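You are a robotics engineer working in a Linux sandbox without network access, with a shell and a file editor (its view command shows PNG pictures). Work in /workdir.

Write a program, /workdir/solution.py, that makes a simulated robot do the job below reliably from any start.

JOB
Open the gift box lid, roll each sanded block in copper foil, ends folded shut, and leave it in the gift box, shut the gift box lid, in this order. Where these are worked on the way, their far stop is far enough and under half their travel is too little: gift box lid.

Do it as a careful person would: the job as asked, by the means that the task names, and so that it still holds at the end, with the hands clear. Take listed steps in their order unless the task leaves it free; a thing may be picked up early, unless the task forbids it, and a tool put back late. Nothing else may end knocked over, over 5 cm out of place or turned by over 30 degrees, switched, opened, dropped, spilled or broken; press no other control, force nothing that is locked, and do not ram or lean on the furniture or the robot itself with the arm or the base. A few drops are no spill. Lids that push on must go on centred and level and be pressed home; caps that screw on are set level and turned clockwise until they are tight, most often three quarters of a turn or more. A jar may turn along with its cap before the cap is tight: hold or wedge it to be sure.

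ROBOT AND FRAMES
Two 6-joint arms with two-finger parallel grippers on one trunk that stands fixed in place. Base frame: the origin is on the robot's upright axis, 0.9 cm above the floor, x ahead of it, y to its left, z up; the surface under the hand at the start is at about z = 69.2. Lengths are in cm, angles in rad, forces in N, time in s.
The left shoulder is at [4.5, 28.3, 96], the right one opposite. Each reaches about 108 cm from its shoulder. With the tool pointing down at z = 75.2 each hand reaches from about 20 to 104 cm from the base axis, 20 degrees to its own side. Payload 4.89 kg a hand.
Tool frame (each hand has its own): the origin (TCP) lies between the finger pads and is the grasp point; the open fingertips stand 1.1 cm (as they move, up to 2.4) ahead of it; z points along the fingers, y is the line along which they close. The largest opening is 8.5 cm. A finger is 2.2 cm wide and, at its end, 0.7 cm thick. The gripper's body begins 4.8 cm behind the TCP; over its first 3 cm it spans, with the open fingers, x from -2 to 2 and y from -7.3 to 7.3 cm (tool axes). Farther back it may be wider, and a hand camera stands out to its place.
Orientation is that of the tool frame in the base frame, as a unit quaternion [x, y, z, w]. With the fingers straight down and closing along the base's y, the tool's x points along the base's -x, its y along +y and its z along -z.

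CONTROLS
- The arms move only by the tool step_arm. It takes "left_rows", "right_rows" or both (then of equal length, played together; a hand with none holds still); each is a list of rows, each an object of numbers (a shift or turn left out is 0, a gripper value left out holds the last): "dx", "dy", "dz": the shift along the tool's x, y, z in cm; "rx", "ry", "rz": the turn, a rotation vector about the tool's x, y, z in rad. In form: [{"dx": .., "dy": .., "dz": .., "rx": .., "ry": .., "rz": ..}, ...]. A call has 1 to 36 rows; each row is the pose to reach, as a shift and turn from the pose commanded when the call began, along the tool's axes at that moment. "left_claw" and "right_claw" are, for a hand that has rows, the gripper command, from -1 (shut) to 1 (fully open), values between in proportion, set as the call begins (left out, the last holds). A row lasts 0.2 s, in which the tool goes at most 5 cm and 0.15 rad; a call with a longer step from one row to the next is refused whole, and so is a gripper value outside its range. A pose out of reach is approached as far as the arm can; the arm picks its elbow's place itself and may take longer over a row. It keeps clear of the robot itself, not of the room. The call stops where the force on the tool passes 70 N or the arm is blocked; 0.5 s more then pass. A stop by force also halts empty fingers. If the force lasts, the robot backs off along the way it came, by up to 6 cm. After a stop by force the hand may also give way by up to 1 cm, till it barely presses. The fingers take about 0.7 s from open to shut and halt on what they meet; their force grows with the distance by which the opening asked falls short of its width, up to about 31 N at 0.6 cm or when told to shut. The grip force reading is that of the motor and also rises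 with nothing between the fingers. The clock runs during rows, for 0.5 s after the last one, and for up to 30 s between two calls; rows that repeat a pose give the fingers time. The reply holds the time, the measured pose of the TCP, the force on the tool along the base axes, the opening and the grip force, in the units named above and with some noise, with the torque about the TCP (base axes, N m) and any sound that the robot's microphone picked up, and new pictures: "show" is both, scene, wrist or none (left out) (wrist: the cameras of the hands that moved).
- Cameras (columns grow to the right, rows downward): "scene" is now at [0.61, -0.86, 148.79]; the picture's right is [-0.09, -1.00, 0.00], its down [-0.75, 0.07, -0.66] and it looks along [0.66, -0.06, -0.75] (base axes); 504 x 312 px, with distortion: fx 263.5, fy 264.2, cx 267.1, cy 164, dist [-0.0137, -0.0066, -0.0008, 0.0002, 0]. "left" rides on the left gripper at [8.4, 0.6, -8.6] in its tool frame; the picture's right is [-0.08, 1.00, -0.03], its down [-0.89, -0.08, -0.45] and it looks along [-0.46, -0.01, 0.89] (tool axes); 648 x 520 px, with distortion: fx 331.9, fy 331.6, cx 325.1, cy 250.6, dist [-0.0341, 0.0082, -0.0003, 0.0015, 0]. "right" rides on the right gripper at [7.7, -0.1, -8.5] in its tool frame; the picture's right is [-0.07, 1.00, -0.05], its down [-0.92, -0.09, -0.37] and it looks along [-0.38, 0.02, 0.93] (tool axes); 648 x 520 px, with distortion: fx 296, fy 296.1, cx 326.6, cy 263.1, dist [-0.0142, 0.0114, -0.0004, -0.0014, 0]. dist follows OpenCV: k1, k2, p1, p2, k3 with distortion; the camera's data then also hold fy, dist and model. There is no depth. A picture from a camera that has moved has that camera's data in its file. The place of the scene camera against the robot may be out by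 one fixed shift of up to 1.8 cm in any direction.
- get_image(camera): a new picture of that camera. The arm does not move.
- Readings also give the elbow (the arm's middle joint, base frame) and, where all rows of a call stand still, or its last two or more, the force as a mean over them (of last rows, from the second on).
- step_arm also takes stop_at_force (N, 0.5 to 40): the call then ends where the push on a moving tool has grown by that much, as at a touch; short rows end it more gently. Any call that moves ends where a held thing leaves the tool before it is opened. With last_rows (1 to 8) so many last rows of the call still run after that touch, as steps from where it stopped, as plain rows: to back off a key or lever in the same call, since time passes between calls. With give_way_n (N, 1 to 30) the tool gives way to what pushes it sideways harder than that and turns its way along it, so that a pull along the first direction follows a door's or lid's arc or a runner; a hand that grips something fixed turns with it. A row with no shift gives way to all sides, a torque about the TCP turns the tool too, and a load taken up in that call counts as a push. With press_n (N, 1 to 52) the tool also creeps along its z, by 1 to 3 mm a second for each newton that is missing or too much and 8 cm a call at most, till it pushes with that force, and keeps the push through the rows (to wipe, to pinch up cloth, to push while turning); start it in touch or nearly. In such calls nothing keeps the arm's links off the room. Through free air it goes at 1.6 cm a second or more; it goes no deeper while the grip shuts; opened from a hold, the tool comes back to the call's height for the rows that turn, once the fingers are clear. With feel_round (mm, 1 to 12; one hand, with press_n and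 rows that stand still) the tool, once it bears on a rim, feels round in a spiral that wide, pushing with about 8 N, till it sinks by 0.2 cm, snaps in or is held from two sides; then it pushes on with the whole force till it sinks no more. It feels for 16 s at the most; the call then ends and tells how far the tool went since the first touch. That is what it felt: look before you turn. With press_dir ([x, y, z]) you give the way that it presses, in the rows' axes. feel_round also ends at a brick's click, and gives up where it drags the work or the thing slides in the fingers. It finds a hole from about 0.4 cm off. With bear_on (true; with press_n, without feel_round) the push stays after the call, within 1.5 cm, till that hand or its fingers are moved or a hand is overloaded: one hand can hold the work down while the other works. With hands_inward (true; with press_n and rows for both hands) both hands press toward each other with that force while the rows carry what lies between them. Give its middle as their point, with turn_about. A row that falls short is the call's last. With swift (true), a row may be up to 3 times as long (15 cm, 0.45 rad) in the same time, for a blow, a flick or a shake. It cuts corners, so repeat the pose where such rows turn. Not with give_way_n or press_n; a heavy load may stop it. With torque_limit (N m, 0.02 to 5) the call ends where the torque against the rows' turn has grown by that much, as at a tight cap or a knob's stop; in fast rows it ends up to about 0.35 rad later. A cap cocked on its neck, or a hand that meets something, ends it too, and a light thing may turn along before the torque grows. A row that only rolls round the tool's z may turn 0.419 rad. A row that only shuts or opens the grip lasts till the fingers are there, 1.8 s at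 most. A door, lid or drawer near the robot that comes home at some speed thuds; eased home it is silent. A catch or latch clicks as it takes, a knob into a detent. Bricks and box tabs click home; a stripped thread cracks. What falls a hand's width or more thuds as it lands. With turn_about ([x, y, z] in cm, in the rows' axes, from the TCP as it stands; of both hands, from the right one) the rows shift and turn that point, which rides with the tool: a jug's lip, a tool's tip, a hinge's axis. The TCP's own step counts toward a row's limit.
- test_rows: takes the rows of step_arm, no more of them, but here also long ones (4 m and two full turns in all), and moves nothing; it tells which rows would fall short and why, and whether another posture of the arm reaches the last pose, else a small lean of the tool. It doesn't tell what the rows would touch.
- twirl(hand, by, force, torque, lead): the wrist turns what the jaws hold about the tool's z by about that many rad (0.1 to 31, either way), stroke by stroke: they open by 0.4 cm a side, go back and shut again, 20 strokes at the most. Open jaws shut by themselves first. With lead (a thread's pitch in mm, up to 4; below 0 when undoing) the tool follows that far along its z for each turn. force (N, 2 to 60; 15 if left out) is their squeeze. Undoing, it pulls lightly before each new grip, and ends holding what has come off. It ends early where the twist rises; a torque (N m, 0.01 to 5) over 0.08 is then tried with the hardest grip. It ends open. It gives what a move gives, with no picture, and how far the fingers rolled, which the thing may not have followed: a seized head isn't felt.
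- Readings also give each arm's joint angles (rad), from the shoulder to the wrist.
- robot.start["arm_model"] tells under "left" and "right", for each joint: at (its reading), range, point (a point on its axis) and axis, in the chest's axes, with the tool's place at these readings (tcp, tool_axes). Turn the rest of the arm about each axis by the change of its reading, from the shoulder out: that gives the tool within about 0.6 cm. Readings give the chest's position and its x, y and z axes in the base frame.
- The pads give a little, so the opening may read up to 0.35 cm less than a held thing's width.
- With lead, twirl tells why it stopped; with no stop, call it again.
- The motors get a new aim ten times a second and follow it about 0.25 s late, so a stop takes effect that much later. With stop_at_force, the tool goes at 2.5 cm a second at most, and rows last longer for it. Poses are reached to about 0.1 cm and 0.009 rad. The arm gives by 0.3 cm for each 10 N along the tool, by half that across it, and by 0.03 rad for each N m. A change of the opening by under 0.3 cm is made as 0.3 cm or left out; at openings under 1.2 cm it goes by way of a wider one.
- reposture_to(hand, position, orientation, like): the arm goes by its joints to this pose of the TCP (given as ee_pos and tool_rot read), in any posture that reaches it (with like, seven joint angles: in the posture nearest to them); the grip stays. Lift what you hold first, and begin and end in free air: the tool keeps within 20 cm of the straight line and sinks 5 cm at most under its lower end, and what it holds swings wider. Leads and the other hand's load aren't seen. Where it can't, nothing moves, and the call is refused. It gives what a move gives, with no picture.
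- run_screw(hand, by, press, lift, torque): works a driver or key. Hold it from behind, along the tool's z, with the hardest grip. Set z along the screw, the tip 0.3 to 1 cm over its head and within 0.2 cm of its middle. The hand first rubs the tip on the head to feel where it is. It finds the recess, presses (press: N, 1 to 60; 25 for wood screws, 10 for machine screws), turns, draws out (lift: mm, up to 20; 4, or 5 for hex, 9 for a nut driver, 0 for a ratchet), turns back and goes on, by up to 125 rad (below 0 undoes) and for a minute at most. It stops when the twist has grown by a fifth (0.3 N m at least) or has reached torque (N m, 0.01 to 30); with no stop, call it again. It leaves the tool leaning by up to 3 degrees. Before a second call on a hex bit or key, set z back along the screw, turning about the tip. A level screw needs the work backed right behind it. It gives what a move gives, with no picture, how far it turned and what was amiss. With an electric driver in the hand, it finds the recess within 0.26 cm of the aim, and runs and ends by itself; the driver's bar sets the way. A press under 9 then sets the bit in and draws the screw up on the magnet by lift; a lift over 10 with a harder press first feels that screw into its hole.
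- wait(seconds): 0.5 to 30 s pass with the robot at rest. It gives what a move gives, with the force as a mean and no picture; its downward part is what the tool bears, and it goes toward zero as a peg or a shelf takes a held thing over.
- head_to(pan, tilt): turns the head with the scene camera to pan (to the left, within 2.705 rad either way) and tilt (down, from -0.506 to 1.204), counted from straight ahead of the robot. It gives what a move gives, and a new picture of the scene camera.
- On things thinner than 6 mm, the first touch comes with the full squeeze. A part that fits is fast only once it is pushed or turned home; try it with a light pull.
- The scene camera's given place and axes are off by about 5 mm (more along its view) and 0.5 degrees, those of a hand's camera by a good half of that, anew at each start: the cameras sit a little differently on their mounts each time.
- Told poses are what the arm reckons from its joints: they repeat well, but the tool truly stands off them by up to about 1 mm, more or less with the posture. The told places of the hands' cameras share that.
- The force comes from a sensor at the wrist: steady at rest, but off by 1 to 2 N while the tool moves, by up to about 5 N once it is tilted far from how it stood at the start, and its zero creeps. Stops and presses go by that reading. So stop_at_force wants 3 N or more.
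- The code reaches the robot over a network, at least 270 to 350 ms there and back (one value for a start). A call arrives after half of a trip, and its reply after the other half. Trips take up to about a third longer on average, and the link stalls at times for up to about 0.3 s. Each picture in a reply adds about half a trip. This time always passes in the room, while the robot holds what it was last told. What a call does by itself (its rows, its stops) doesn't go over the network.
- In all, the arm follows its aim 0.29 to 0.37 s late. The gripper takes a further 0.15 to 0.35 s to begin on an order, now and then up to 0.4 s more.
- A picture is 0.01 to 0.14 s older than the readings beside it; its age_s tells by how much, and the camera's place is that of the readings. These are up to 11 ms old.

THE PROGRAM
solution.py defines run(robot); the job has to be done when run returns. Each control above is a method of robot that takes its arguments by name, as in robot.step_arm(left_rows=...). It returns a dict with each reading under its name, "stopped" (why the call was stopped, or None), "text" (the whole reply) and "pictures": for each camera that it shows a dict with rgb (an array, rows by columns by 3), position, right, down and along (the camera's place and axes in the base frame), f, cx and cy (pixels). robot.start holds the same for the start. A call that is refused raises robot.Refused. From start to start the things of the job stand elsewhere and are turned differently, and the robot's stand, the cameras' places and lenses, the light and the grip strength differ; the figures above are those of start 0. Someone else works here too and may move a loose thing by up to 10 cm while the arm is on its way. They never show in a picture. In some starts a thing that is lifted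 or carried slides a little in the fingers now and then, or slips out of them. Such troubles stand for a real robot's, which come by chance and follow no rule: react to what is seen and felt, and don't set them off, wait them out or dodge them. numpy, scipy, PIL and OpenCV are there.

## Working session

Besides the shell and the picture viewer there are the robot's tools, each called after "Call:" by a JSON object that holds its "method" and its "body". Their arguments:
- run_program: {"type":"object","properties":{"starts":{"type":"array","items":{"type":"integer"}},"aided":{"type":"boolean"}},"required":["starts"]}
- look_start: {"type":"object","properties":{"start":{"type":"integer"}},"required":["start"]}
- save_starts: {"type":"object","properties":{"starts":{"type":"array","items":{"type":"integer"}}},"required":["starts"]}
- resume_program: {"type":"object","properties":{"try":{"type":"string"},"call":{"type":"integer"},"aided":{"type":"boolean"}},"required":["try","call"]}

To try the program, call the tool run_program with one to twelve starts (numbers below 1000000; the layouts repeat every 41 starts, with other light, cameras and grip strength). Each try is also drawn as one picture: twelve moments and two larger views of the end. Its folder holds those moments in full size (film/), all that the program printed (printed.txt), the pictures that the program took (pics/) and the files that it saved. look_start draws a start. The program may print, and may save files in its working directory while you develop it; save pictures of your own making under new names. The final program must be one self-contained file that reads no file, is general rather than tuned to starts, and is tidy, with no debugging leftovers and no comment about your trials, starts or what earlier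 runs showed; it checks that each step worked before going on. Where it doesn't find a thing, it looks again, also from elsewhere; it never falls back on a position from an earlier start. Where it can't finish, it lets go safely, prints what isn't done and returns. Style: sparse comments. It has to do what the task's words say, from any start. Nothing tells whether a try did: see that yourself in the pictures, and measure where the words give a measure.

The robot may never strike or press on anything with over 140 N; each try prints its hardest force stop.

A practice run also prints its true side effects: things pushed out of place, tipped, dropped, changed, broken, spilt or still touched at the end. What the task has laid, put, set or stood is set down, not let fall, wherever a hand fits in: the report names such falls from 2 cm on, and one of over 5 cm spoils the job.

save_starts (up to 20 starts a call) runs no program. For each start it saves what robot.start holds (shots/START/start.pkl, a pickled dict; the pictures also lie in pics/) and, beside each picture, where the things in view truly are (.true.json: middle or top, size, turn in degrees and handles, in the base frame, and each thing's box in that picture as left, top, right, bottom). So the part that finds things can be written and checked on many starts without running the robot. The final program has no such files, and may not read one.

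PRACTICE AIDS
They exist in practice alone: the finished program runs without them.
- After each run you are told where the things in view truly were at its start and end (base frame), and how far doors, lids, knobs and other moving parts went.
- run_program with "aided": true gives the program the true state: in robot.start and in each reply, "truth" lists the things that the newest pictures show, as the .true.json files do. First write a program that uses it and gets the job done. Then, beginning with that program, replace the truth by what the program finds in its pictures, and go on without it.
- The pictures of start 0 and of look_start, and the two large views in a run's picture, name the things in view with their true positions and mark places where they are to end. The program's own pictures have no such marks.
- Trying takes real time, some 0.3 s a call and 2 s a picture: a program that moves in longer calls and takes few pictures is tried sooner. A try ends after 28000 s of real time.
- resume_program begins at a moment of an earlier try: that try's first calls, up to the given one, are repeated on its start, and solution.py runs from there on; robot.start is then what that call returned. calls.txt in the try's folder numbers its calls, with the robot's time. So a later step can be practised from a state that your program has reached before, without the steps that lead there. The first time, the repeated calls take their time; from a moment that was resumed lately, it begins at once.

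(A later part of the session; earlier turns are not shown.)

View /tmp/m.png

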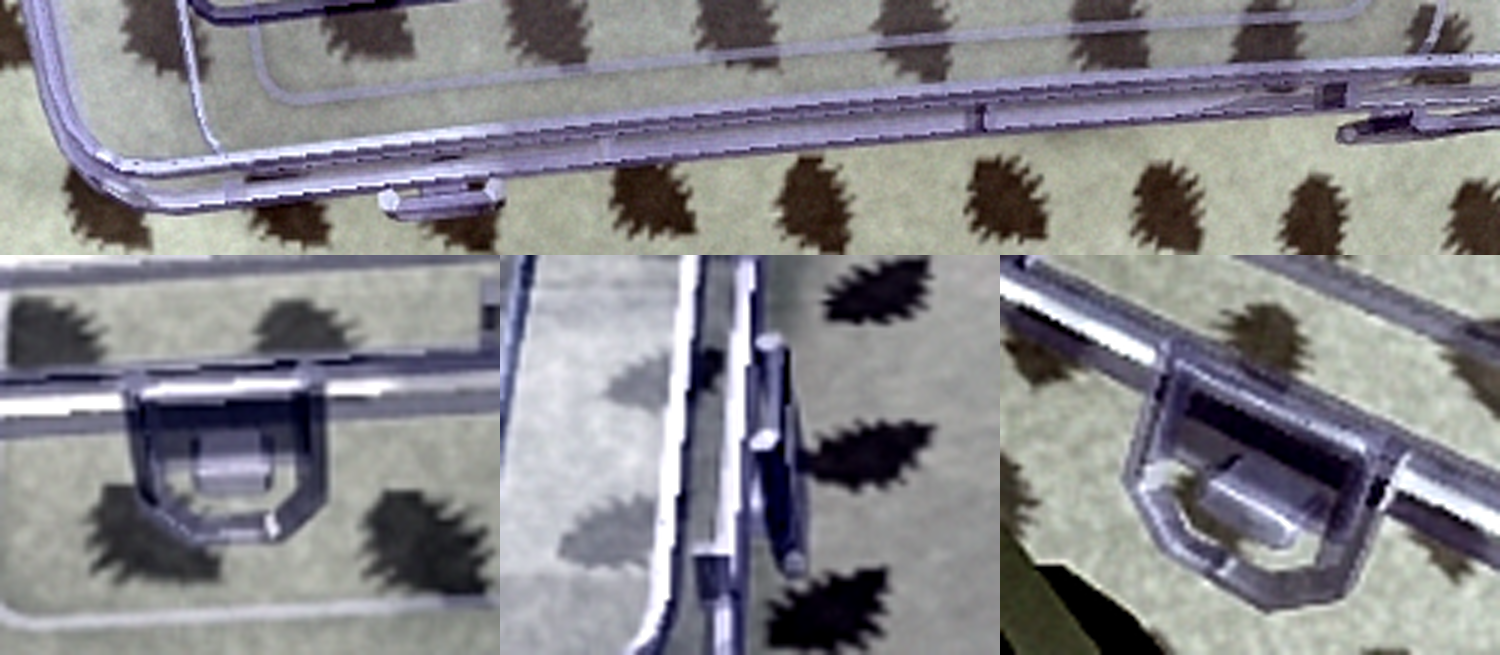

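```bash
cd /workdir && ls && cat dev/lib0.py && cat dev/var.py && cat tools/mk.sh
```

```text
__pycache__
dev
pics
runs
shots
solution.py
start0
tools
import numpy as np, cv2, json, time
from scipy.spatial.transform import Rotation as Rot, Slerp
import builtins
def print(*a):
    with open('log.txt','a') as f: builtins.print(*a,file=f)
UP=np.array([0,0,1.])
def unit(v):
    v=np.asarray(v,float); return v/np.linalg.norm(v)
def frame(z,y):
    z=unit(z); y=np.asarray(y,float); y=unit(y-z*(y@z)); return np.column_stack([np.cross(y,z),y,z])
def frame_x(z,x):
    z=unit(z); x=np.asarray(x,float); x=unit(x-z*(x@z)); return np.column_stack([x,np.cross(z,x),z])
def rot(axis,a): return Rot.from_rotvec(unit(axis)*a).as_matrix()
FLIP=np.diag([-1.,-1,1])
def rodr(k,a):
    K=np.array([[0,-k[2],k[1]],[k[2],0,-k[0]],[-k[1],k[0],0]]); return np.eye(3)+np.sin(a)*K+(1-np.cos(a))*K@K
class Chain:
    def __init__(s,start,side):
        m=start['arm_model'][side]; k=[0,1,3,4,5,6]; s.k=k
        C=np.array(start['chest axes'],float).T; o=np.array(start['chest position'],float)
        s.q0=np.array(m['at'])[k]; s.lim=np.array(m['range'])[k]
        s.pt=np.array(m['point'])[k]@C.T+o; s.ax=np.array([unit(C@v) for v in np.array(m['axis'])[k]])
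        s.p0=C@np.array(m['tcp'])+o; s.R0=C@Rot.from_matrix(np.array(m['tool_axes']).T).as_matrix()
    def fk(s,q):
        R=np.eye(3);t=np.zeros(3);P=[];A=[]
        for i in range(6):
            P.append(R@s.pt[i]+t);A.append(R@s.ax[i])
            Q=rodr(s.ax[i],q[i]-s.q0[i]); t=t+R@(s.pt[i]-Q@s.pt[i]); R=R@Q
        return R@s.p0+t,R@s.R0,np.array(P),np.array(A)
    def ik(s,p,R,q):
        q=np.array(q,float)
        for _ in range(60):
            p1,R1,P,A=s.fk(q); e=np.r_[(p-p1)/30,Rot.from_matrix(R@R1.T).as_rotvec()]
            if e@e<1e-7:
                q[5]=(q[5]+np.pi)%(2*np.pi)-np.pi
                return q
            J=np.vstack([np.cross(A,p1-P).T/30,A.T])
            d=J.T@np.linalg.solve(J@J.T+1e-3*np.eye(6),e); q+=d*min(1,.5/np.abs(d).max())
        return None
    def margin(s,q): return -1 if q is None else min((q-s.lim[:,0]).min(),(s.lim[:,1]-q).min())
class Arm:
    def __init__(s,robot,side):
        s.robot=robot; s.side=side; s.ch=Chain(robot.start if 'arm_model' in robot.start else START0,side); s.take(robot.start); s.sync()
    def take(s,r):
        s.r=r; s.mp=np.array(r[s.side+'_ee_pos'],float); s.mR=Rot.from_quat(r[s.side+'_tool_rot']).as_matrix()
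        s.q=np.array(r[s.side+'_joint angles'])[s.ch.k]; s.f=np.array(r[s.side+'_force']); s.w=r[s.side+'_gripper_width']
    def sync(s): s.p=s.mp.copy(); s.R=s.mR.copy()
    def rows(s,poses):
        out=[]
        for p,R in poses:
            d=s.R.T@(p-s.p); w=Rot.from_matrix(s.R.T@R).as_rotvec()
            out.append(dict(zip(('dx','dy','dz','rx','ry','rz'),map(float,(*d,*w)))))
        return out
    def dense(s,way,v=4.,w=.14):
        p0,R0=s.p,s.R; out=[]
        for p,R in way:
            p=p0 if p is None else np.asarray(p,float); R=R0 if R is None else R
            rv=Rot.from_matrix(R0.T@R).as_rotvec()
            n=max(1,int(np.ceil(max(np.linalg.norm(p-p0)/v,np.linalg.norm(rv)/w))))
            out+=[(p0+(p-p0)*k/n,R0@Rot.from_rotvec(rv*k/n).as_matrix()) for k in range(1,n+1)]
            p0,R0=p,R
        return out
    def path(s,way,v=4.,w=.14,grip=None,tag='',**kw):
        poses=s.dense(way,v,w)
        while poses:
            part,poses=poses[:36],poses[36:]
            a={s.side+'_rows':s.rows(part)}
            if grip is not None: a[s.side+'_claw']=float(np.clip(grip/4.25-1,-1,1))
            k=dict(kw)
            if poses: k.pop('show',None)
            r=s.robot.step_arm(**a,**k); s.take(r)
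            if r['stopped'] or 'press_n' in kw or 'give_way_n' in kw or np.linalg.norm(s.mp-part[-1][0])>1.5: s.sync(); print('   TEXT',[l for l in r['text'].split('\n') if not l.startswith(('left_','right_','chest','head','time'))])
            else: s.p,s.R=part[-1]
            print(f"[{r['time_s']:.1f}] {s.side} {tag} p={s.mp} err={np.round(s.mp-part[-1][0],2)} f={s.f} w={s.w} gf={r[s.side+'_grip_force']} stop={(r['stopped'] or '')[:90]}", [l for l in r['text'].split('\n') if 'sound' in l.lower() or 'heard' in l.lower()] or '')
            if r['stopped']: break
        return r
    def go(s,p=None,R=None,**kw): return s.path([(p,R)],**kw)
    def travel(s,p,R,then=(),**kw):
        q1=s.ch.ik(np.asarray(p,float),R,s.q)
        if s.ch.margin(q1)<0: print('NO IK',p,q1); return s.path([(p,R),*then],**kw)
        n=int(max(np.abs(q1-s.q).max()/.3,1))+1
        way=[(s.p+(np.asarray(p)-s.p)*k/n,s.ch.fk(s.q+(q1-s.q)*k/n)[1]) for k in range(1,n)]
        return s.path(way+[(p,R),*then],**kw)
    def grip(s,w,**kw): return s.path([(None,None)],grip=w,**kw)
def truth(r,name,key='centre'):
    T=r['truth']
    if isinstance(T,dict): T=T.get('things',T)
    out=[]
    for t in T:
        if t['name']==name and key in t and all(t[key]!=o[key] for o in out): out.append(t)
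    return out
def tip(w): return -3.3+np.sqrt(5.749**2-(w/2-.55)**2)
def watch(A,target,frm,dist=9,elev=.6,**kw):
    d=unit(np.array([*unit(frm[:2])*np.cos(elev),np.sin(elev)]))
    R=frame_x(-d,UP)
    return A.travel(np.array(target)+d*dist-R[:,0]*0,R,**kw)
SN=[0]
def snap(robot,cam,tag=''):
    r=robot.get_image(camera=cam); SN[0]+=1
    cv2.imwrite(f's{SN[0]:02d}_{tag}.png',r['pictures'][cam]['rgb'][...,::-1])
    if 'truth' in r:
        for t in r['truth']:
            if 'foil' in t['name'] and t.get('lies_open',0)<2 or 'block' in t['name']: print('     ',SN[0],{k:v for k,v in t.items() if k not in('name','corners','size')})
    return r

def variant(robot): return int(__import__('re').findall(r'start(\d+)',__import__('os').getcwd())[0])//41
def both(L,R,wl,wr,**kw):
    n=max(len(wl),len(wr));wl=wl+[wl[-1]]*(n-len(wl));wr=wr+[wr[-1]]*(n-len(wr))
    for i in range(0,n,36):
        a,b=wl[i:i+36],wr[i:i+36]
        r=L.robot.step_arm(**{L.side+'_rows':L.rows(a),R.side+'_rows':R.rows(b)},**kw)
        for A,w in((L,a),(R,b)):
            A.take(r)
            if r['stopped'] or np.linalg.norm(A.mp-w[-1][0])>1.5: A.sync();print('   TEXT',[l for l in r['text'].split('\n') if not l.startswith(('left_','right_','chest','head','time'))])
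            else: A.p,A.R=w[-1]
            print(f"[{r['time_s']:.1f}] both {A.side} p={A.mp} err={np.round(A.mp-w[-1][0],2)} f={A.f} w={A.w} stop={(r['stopped'] or '')[:90]}")
        if r['stopped']: break
    return r
VAR={332.1: 0, 355.0: 1, 329.4: 2, 344.4: 3, 328.0: 4, 307.6: 5, 325.0: 6, 350.8: 7}
START0={'arm_model': {'left': {'at': [0.09407, 0.3002, 0.0, 1.38649, 1.68721, 1.57062, 0.0925], 'range': [[-2.96706, 2.96706], [-1.65806, 1.95477], [0.0, 0.0], [0.03491, 2.86234], [-1.15192, 4.76475], [-2.96706, 2.96706], [-3.05433, 3.05433]], 'point': [[6.0, 42.0, 0.0], [4.7, 28.26, 0.0], [4.7, 28.26, 0.0], [18.45, 40.12, 40.6], [57.21, 36.46, 36.07], [56.02, 23.82, 36.07], [65.98, 22.88, 26.07]], 'axis': [[0.0, 0.0, -1.0], [0.094, 0.9956, 0.0], [0.0, 0.0, 0.0], [0.094, 0.9956, 0.0], [-0.094, -0.9956, 0.0], [0.9956, -0.094, 0.0006], [-0.0005, 0.0003, 1.0]], 'slides': [False, False, False, False, False, False, False], 'tcp': [65.99, 22.87, 11.87], 'tool_axes': [[-1.0, 0.0016, -0.0005], [0.0016, 1.0, -0.0003], [0.0005, -0.0003, -1.0]]}, 'right': {'at': [0.07348, -0.09215, 0.0, 1.7668, 1.67517, 1.5708, 0.074], 'range': [[-2.96706, 2.96706], [-1.65806, 1.95477], [0.0, 0.0], [0.03491, 2.86234], [-1.15192, 4.76475], [-2.96706, 2.96706], [-3.05433, 3.05433]], 'point': [[6.0, -42.0, 0.0], [4.99, -28.24, 0.0], [4.99, -28.24, 0.0], [2.05, -41.59, 42.32], [40.93, -38.73, 38.26], [40.0, -26.06, 38.26], [49.98, -25.33, 28.26]], 'axis': [[0.0, 0.0, 1.0], [-0.0734, 0.9973, 0.0], [0.0, 0.0, 0.0], [-0.0734, 0.9973, 0.0], [0.0734, -0.9973, 0.0], [-0.9973, -0.0734, -0.0005], [0.0005, 0.0001, -1.0]], 'slides': [False, False, False, False, False, False, False], 'tcp': [49.98, -25.33, 14.06], 'tool_axes': [[-1.0, 0.0005, -0.0005], [0.0005, 1.0, 0.0001], [0.0005, 0.0001, -1.0]]}}, 'chest axes':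 [[1.0, -0.0005, 0.0], [0.0005, 1.0, 0.0], [0.0, 0.0, 1.0]], 'chest position': [-0.0, -0.01, 96.01]}
#!/bin/bash
cd /workdir; cat dev/lib0.py dev/var.py "$@" > solution.py; python3 -m py_compile solution.py; date
```

```bash
cd /workdir && ls shots/0 shots/0/pics && cat shots/0/pics/*scene.true.json | python -m json.tool --compact | head -c 6000; echo; ls dev runs; cat dev/e9.py; cat dev/e10.py
```

```text
shots/0:
pics
start.pkl

shots/0/pics:
000_left.json
000_left.png
000_left.true.json
000_right.json
000_right.png
000_right.true.json
000_scene.json
000_scene.png
000_scene.true.json
{"time_s":0.0,"things":[{"name":"gift box lid","centre":[76.0,5.0,74.6],"handles":[[69.7,7.8,74.3]],"moves":"turns","axis":[0.41,0.91,0.0],"pivot":[82.3,2.1,73.9],"now":-0.0,"shut_open":[0.0,175.0],"box":[205,130,265,167]},{"name":"gift box","top":[76.0,4.9,69.5],"size":[18.9,12.2],"yaw":-114.0},{"name":"copper foil sheet","centre":[56.7,9.2,69.3],"corners":[[63.8,-1.3,69.5],[66.4,17.5,69.5],[49.6,19.8,69.5],[47.0,1.0,69.5]],"top_z":69.5,"own_corners":[[49.6,19.8,69.5],[47.0,1.0,69.5],[63.8,-1.3,69.5],[66.4,17.5,69.5]],"lies_open":1.0,"box":[194,175,254,216]},{"name":"copper foil sheet","centre":[53.7,-13.6,69.3],"corners":[[60.8,-24.1,69.5],[63.4,-5.3,69.5],[46.6,-3.0,69.5],[44.0,-21.8,69.5]],"top_z":69.5,"own_corners":[[46.6,-3.0,69.5],[44.0,-21.8,69.5],[60.8,-24.1,69.5],[63.4,-5.3,69.5]],"lies_open":1.0,"box":[262,177,318,219]},{"name":"sanded block","centre":[73.4,21.9,70.2],"size":[11.2,2.4,1.8],"yaw":-164.0,"tilt":0,"foot_top_z":[69.2,71.1],"box":[189,150,200,174]},{"name":"sanded block","centre":[78.4,-16.5,70.2],"size":[11.2,2.4,1.8],"yaw":-68.0,"tilt":0,"foot_top_z":[69.2,71.1],"box":[275,139,301,154]},{"name":"gift box","centre":[75.9,5.0,71.6],"size":[20.1,13.8,4.7],"yaw":-114.0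,"tilt":0,"foot_top_z":[69.2,73.9],"box":[206,131,264,172]}]}

dev:
e1.py
e10.py
e2.py
e3.py
e4.py
e5.py
e6.py
e7.py
e8.py
e9.py
lib0.py
var.py

runs:
004_start0
005_start0
007_start4
007_start45
007_start86
008_start4
008_start45
008_start86
009_start127
009_start4
009_start45
009_start86
010_start20
010_start61
011_start102
011_start143
011_start20
011_start61
012_start102
012_start143
012_start20
012_start61
013_start102
013_start143
013_start20
013_start61
014_start102
014_start143
014_start20
014_start61
015_start102
015_start20
015_start61
016_start102
016_start20
016_start61
def run(robot):
    V=variant(robot)
    L=Arm(robot,'left');R=Arm(robot,'right')
    def state(r):
        lid=truth(r,'gift box lid')[0]
        h=np.array(lid['handles'][0]);pv=np.array(lid['pivot']);ax=unit(lid['axis']);f=np.cross(UP,ax)
        return pv,f,np.cross(f,UP),lid['now']
    def rep():
        lid=truth(L.r,'gift box lid')[0];print('LIFT',lid['now'],lid['handles'][0],lid['pivot'],L.f,L.r['left_ft_torque'],L.r['right_force'][2],L.w,[l[:60] for l in L.r['text'].split('\n') if not l.startswith(('left','right','chest','head','time'))])
    pv,f,a,_=state(robot.start);z0=pv[2]-4.67
    P=lambda x,z,s=0:pv*[1,1,0]+f*x+a*s+UP*(z0+z)
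    yaw=.35;r0=.25
    y=a*np.cos(yaw)-f*np.sin(yaw);Q0=rot(np.cross(UP,y),r0)@frame(-UP,y)
    axis=[np.cross(UP,y),a,unit(np.cross(UP,y)+a)][V]
    def grip(t,out=0,up=0):
        Q=rot(axis,t)@Q0
        sx=np.sign(Q[:,0]@f);w=5.4
        return P(11.9+out,2.4+up,9.5)-Q@[-1.1*sx,w/2,tip(w)],Q
    L.travel(*grip(0,2,8),[grip(0,2)],grip=6.6,v=3)
    L.path([grip(0,0)],v=.3);rep()
    L.grip(0);rep()
    pv2=state(L.r)[0]
    R.travel(P(1.4,12,-6.5)+pv2-pv,frame(-UP,f)@FLIP,[(P(1.4,8.9,-6.5)+pv2-pv,None)],grip=0)
    R.go(R.p-UP*2,v=.1,stop_at_force=6);R.go(R.p-UP*.15)
    for k in range(1,7):
        L.path([grip(.06*k)],w=.03);rep()
    L.grip(6.6);rep()
    L.go(L.p+f*3);rep()
    R.go(R.p+UP*3);L.go();rep()
def run(robot):
    V=variant(robot)
    L=Arm(robot,'left');R=Arm(robot,'right')
    def state(r):
        lid=truth(r,'gift box lid')[0]
        h=np.array(lid['handles'][0]);pv=np.array(lid['pivot']);ax=unit(lid['axis']);f=np.cross(UP,ax)
        return pv,f,np.cross(f,UP),lid['now']
    def rep():
        lid=truth(L.r,'gift box lid')[0];print('LIFT',lid['now'],lid['handles'][0][2],lid['pivot'][2],lid['axis'][2],L.f,L.r['left_ft_torque'][0],[l[:60] for l in L.r['text'].split('\n') if not l.startswith(('left','right','chest','head','time'))])
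    pv,f,a,_=state(robot.start);z0=pv[2]-4.67
    P=lambda x,z,s=0:pv*[1,1,0]+f*x+a*s+UP*(z0+z)
    R.travel(P(-3,14),frame_x(-UP,f),[(P(-3,4),None)])
    R.go(P(-.9,4),v=.5)
    pv,f,a,_=state(R.r)
    def fork(A,B):
        y=unit(A-B);Q=frame(np.cross(y,np.cross(-UP-f*.4,y)),y);w=3.3
        return (A+B)/2-Q@[-1.1*np.sign(Q[:,0]@f),0,tip(w)],Q
    A=P(13.5,[5.,5.,5.2][V],1.9);B=P(13.3,3.5,-1.9)
    L.travel(*fork(A+f*2+UP*8,B+f*2+UP*8),[fork(A+f*2,B+f*2),fork(A+f*.3,B+f*.3)],grip=3.3,v=3);rep()
    d=[.9,1.6,1.6][V]
    L.path([fork(A-f*d,B-f*d)],v=.2);rep()
    for k in range(1,6):
        L.path([fork(A-f*d+UP*.3*k,B-f*d-UP*.1*k)],v=.15,w=.03);rep()
    A=A+UP*1.5
    L.path([fork(A-f*d+UP*1,B-f*d+UP*1+f*.8)],v=.15,w=.05);rep()
    L.go(L.p+f*3,v=.5);rep()
```

View /workdir/start0/pics/000_scene.png

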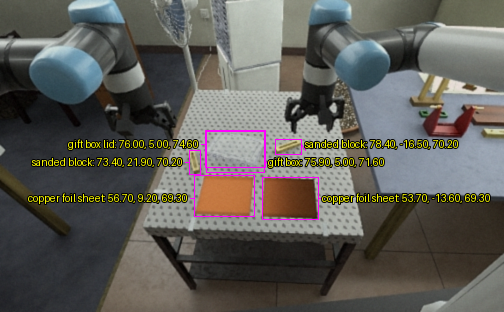

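```bash
cd /workdir && ls runs/010_start20 runs/010_start61 runs/010_start20/pics; cat tools/strip.py tools/mont.py tools/cam.py tools/plotlay.py; cat runs/015_start20/log.txt
```

```text
runs/010_start20:
calls.txt
film
film.png
log.txt
pics
printed.txt
s01_frontL.png
s02_backL.png
s03_front.png
solution.py

runs/010_start20/pics:
000_left.json
000_left.png
000_right.json
000_right.png
000_scene.json
000_scene.png
004_left.json
004_left.png
007_left.json
007_left.png
013_left.json
013_left.png

runs/010_start61:
calls.txt
film
film.png
log.txt
pics
printed.txt
s01_ftop.png
s02_btop.png
s03_top.png
solution.py
import sys,cv2,numpy as np,glob
# strip.py nruns cols scale [crop x0 y0 x1 y1] : snaps of the last n runs
n=sys.argv[1];c=int(sys.argv[2]);sc=float(sys.argv[3]);cr=list(map(int,sys.argv[4:8])) or [100,60,560,400]
R=sorted(glob.glob('/workdir/runs/*'),key=lambda d:list(map(int,__import__('re').findall(r'\d+',d))))
R=[d for d in R if d.split('/')[-1].split('_')[0].lstrip('0') in n[1:].split(',')] if n[0]=='r' else R[-int(n):]
o=[]
for d in R:
    for f in sorted(glob.glob(d+'/s[0-9]*.png')):
        y=cv2.imread(f)[cr[1]:cr[3],cr[0]:cr[2]]
        y=(255*(y/255.)**.75).astype(np.uint8)
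        y=cv2.resize(y,None,fx=sc,fy=sc,interpolation=cv2.INTER_AREA if sc<1 else cv2.INTER_CUBIC)
        cv2.putText(y,d.split('/')[-1][:3]+' '+f.split('/')[-1][1:-4],(3,12),0,.45,(0,255,0));o.append(y)
    while len(o)%c:o.append(o[0]*0)
cv2.imwrite('/tmp/m.png',np.vstack([np.hstack(o[i:i+c]) for i in range(0,len(o),c)]))
import sys,cv2,numpy as np
# mont.py cols scale files...
c=int(sys.argv[1]);sc=float(sys.argv[2]);t=[cv2.imread(f) for f in sys.argv[3:]]
h=max(x.shape[0] for x in t);w=max(x.shape[1] for x in t)
o=[]
for x,f in zip(t,sys.argv[3:]):
    y=np.zeros((h,w,3),np.uint8);y[:x.shape[0],:x.shape[1]]=x
    y=cv2.resize(y,None,fx=sc,fy=sc,interpolation=cv2.INTER_AREA if sc<1 else cv2.INTER_CUBIC)
    cv2.putText(y,f.split('/')[-1][:-4],(3,12),0,.4,(0,255,0));o.append(y)
while len(o)%c:o.append(o[0]*0)
cv2.imwrite('/tmp/m.png',np.vstack([np.hstack(o[i:i+c]) for i in range(0,len(o),c)]))
import json,numpy as np,cv2
def load(path):
    c=json.load(open(path+'.json'));c['rgb']=cv2.imread(path+'.png')[...,::-1].copy();return c
def project(c,P):
    d=np.asarray(P,float)-c['position'];z=d@c['along'];x=d@c['right']/z;y=d@c['down']/z
    k1,k2,p1,p2,k3=c['dist'];r=x*x+y*y;g=1+k1*r+k2*r*r+k3*r**3
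    return np.stack([c['f']*(x*g+2*p1*x*y+p2*(r+2*x*x))+c['cx'],c['fy']*(y*g+p1*(r+2*y*y)+2*p2*x*y)+c['cy']],-1)
def rect(c,o,u,v,U,V,res=.04):
    a,b=np.meshgrid(np.arange(*U,res),np.arange(*V,res))
    m=project(c,o+a[...,None]*u+b[...,None]*v).astype(np.float32)
    return cv2.remap(c['rgb'],m[...,0],m[...,1],cv2.INTER_CUBIC)
import json,pickle,os,numpy as np,cv2
def things(s):
    out={}
    for c in ('scene','left','right'):
        for t in json.load(open(f'shots/{s}/pics/000_{c}.true.json'))['things']:
            k=(t['name'],tuple(t.get('centre',t.get('top'))))
            out[k]=t
    return list(out.values())
if __name__=='__main__':
  tiles=[]
  for s in range(41):
    im=np.full((220,260,3),255,np.uint8)
    P=lambda p:(int(130-p[1]*2),int(240-p[0]*2))
    for t in things(s):
        n=t['name']
        if 'foil' in n:
            cv2.polylines(im,[np.array([P(p) for p in t['own_corners']])],True,(0,100,220),1)
            cv2.line(im,P(t['own_corners'][0]),P(t['own_corners'][1]),(0,100,220),2)
        elif n=='gift box lid':
            a=np.array(t['axis']);p=np.array(t['pivot']);h=np.array(t['handles'][0])
            q=[p+a*10,p-a*10,h-a*10,h+a*10]
            cv2.polylines(im,[np.array([P(x) for x in q])],True,(200,0,0),1)
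            h2=2*p-h
            cv2.polylines(im,[np.array([P(x) for x in [p+a*10,p-a*10,h2-a*10,h2+a*10]])],True,(255,200,200),1)
            cv2.circle(im,P(h),3,(0,0,255),-1)
            if abs(t['now'])>0.1: print(s,t['now'])
        elif 'block' in n:
            c=np.array(t['centre'][:2]);y=np.radians(t['yaw']);u=np.array([np.cos(y),np.sin(y)])*t['size'][0]/2
            cv2.line(im,P(c-u),P(c+u),(0,160,160),4)
            if t['tilt']: print(s,t)
        elif n!='gift box': print(s,n)
    cv2.putText(im,str(s),(5,15),0,.5,(0,0,0)); cv2.rectangle(im,(0,0),(259,219),(0,0,0))
    for x in (40,60,80,100): cv2.line(im,P((x,1)),P((x,-1)),(0,0,0))
    tiles.append(im)
  tiles.append(tiles[0]*0)
  cv2.imwrite('/tmp/lay.png',np.vstack([np.hstack(tiles[i:i+7]) for i in range(0,42,7)]))
  t=[cv2.imread(f'shots/{s}/pics/000_scene.png') for s in range(16)]
  t=[cv2.resize(x,(504,312)) for x in t]
  cv2.imwrite('/tmp/sc.png',np.vstack([np.hstack(t[i:i+4]) for i in range(0,16,4)]))
[4.3] left  p=[62.37 13.26 74.94] err=[ 0.02 -0.03 -0.03] f=[ 1.1 -0.3  0.8] w=6.68 gf=0.3 stop= 
[6.7] left  p=[64.37 13.53 74.98] err=[ 0.04 -0.02  0.01] f=[0.3 0.4 0.1] w=6.63 gf=0.0 stop= 
LIFT -0.0 [65.3, 4.8, 75.0] [79.0, 6.7, 74.6] [0.3 0.4 0.1] [-0.09, 0.06, -0.03] 0.1 6.63 []
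[9.1] left  p=[64.38 13.48 75.09] err=[ 0.05 -0.07  0.12] f=[ 0.  -0.2  2.6] w=5.49 gf=37.8 stop= 
LIFT -0.0 [65.4, 5.3, 75.0] [79.1, 6.9, 74.6] [ 0.  -0.2  2.6] [0.01, 0.08, -0.01] 0.2 5.49 []
[12.7] right  p=[78.59  0.31 78.83] err=[ 0.03  0.04 -0.  ] f=[0.3 0.4 0.8] w=0.0 gf=28.7 stop= 
   TEXT ["right joints allow a turn about the tool's z of: [1.222, -4.712]", "stopped in row 15 (right hand): the force on the tool changed by as much as was asked; the commanded pose now lies on the row's line, as far along as the tool got"]
[16.6] right  p=[78.53  0.3  77.9 ] err=[-0.03  0.03  1.07] f=[0.  0.5 0.8] w=0.0 gf=28.9 stop=stopped in row 15 (right hand): the force on the tool changed by as much as was asked; the 
[17.8] right  p=[78.53  0.3  77.89] err=[0.   0.   0.14] f=[-0.6  0.1  4.1] w=0.0 gf=28.8 stop= 
[19.1] left  p=[64.43 13.69 75.41] err=[ 0.06 -0.01  0.32] f=[-0.7 -1.   3. ] w=5.49 gf=37.2 stop= 
LIFT 0.0 [65.4, 5.5, 75.3] [79.1, 6.9, 74.7] [-0.7 -1.   3. ] [1.05, -0.29, 0.06] 5.6 5.49 []
[20.6] left  p=[64.42 13.8  75.5 ] err=[ 0.02 -0.07  0.3 ] f=[-1.8 -0.5  3.3] w=5.51 gf=39.2 stop= 
LIFT 0.0 [65.4, 5.5, 75.3] [79.1, 6.8, 74.7] [-1.8 -0.5  3.3] [0.93, -0.32, 0.04] 5.2 5.51 []
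[22.2] left  p=[64.49 14.   75.63] err=[ 0.05 -0.04  0.33] f=[-1.6 -1.6  3.2] w=5.56 gf=38.6 stop= 
LIFT 0.0 [65.4, 5.5, 75.3] [79.1, 6.9, 74.7] [-1.6 -1.6  3.2] [0.82, -0.3, -0.04] 5.4 5.56 []
   TEXT ["left joints allow a turn about the tool's z of: [2.793, -3.142]", 'stopped in row 3 (left hand): the held thing left the tool; the commanded pose is now the measured one']
[24.5] left  p=[64.55 14.23 75.58] err=[0.07 0.01 0.19] f=[ 0.7  0.3 -0.1] w=0.0 gf=29.6 stop=stopped in row 3 (left hand): the held thing left the tool; the commanded pose is now the  
LIFT -0.0 [66.8, 3.6, 75.0] [80.5, 5.4, 74.6] [ 0.7  0.3 -0.1] [-0.05, 0.08, -0.05] 0.7 0.0 ['stopped in row 3 (left hand): the held thing left the tool; ']
[26.1] left  p=[64.49 14.37 75.48] err=[-0.03 -0.03  0.01] f=[ 1.   0.4 -0.4] w=0.0 gf=29.2 stop= 
LIFT -0.0 [66.8, 3.6, 75.0] [80.5, 5.4, 74.6] [ 1.   0.4 -0.4] [-0.1, 0.12, -0.08] 0.4 0.0 []
[27.6] left  p=[64.48 14.47 75.52] err=[-0.08 -0.12 -0.02] f=[ 0.9  0.9 -0.4] w=0.0 gf=29.0 stop= 
LIFT -0.0 [66.8, 3.6, 75.0] [80.5, 5.4, 74.6] [ 0.9  0.9 -0.4] [-0.14, 0.12, -0.07] 0.3 0.0 []
[29.6] left  p=[64.48 14.54 75.55] err=[-0.08 -0.05  0.01] f=[ 0.6  0.8 -0.3] w=6.63 gf=0.0 stop= 
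LIFT -0.0 [66.8, 3.6, 75.0] [80.5, 5.4, 74.6] [ 0.6  0.8 -0.3] [-0.11, 0.08, -0.05] 0.2 6.63 []
[30.8] left  p=[61.58 14.14 75.55] err=[-0.01 -0.05  0.01] f=[ 0.9  0.7 -0.4] w=6.63 gf=0.0 stop= 
LIFT -0.0 [66.8, 3.6, 75.0] [80.5, 5.4, 74.6] [ 0.9  0.7 -0.4] [-0.11, 0.12, -0.07] 0.5 6.63 []
[31.9] right  p=[78.59  0.26 80.85] err=[ 0.06 -0.04  0.1 ] f=[ 0.3  0.3 -0.1] w=0.0 gf=28.6 stop= 
[33.1] left  p=[61.55 14.14 75.55] err=[-0.04 -0.05  0.01] f=[ 0.8  0.9 -0.6] w=6.63 gf=0.1 stop= 
LIFT -0.0 [66.8, 3.6, 75.0] [80.5, 5.4, 74.6] [ 0.8  0.9 -0.6] [-0.16, 0.11, -0.07] -0.2 6.63 []
```

```bash
cd /workdir && python tools/mont.py 3 0.9 runs/010_start20/s0*.png runs/010_start61/s0*.png
```

```text
(no output)
```

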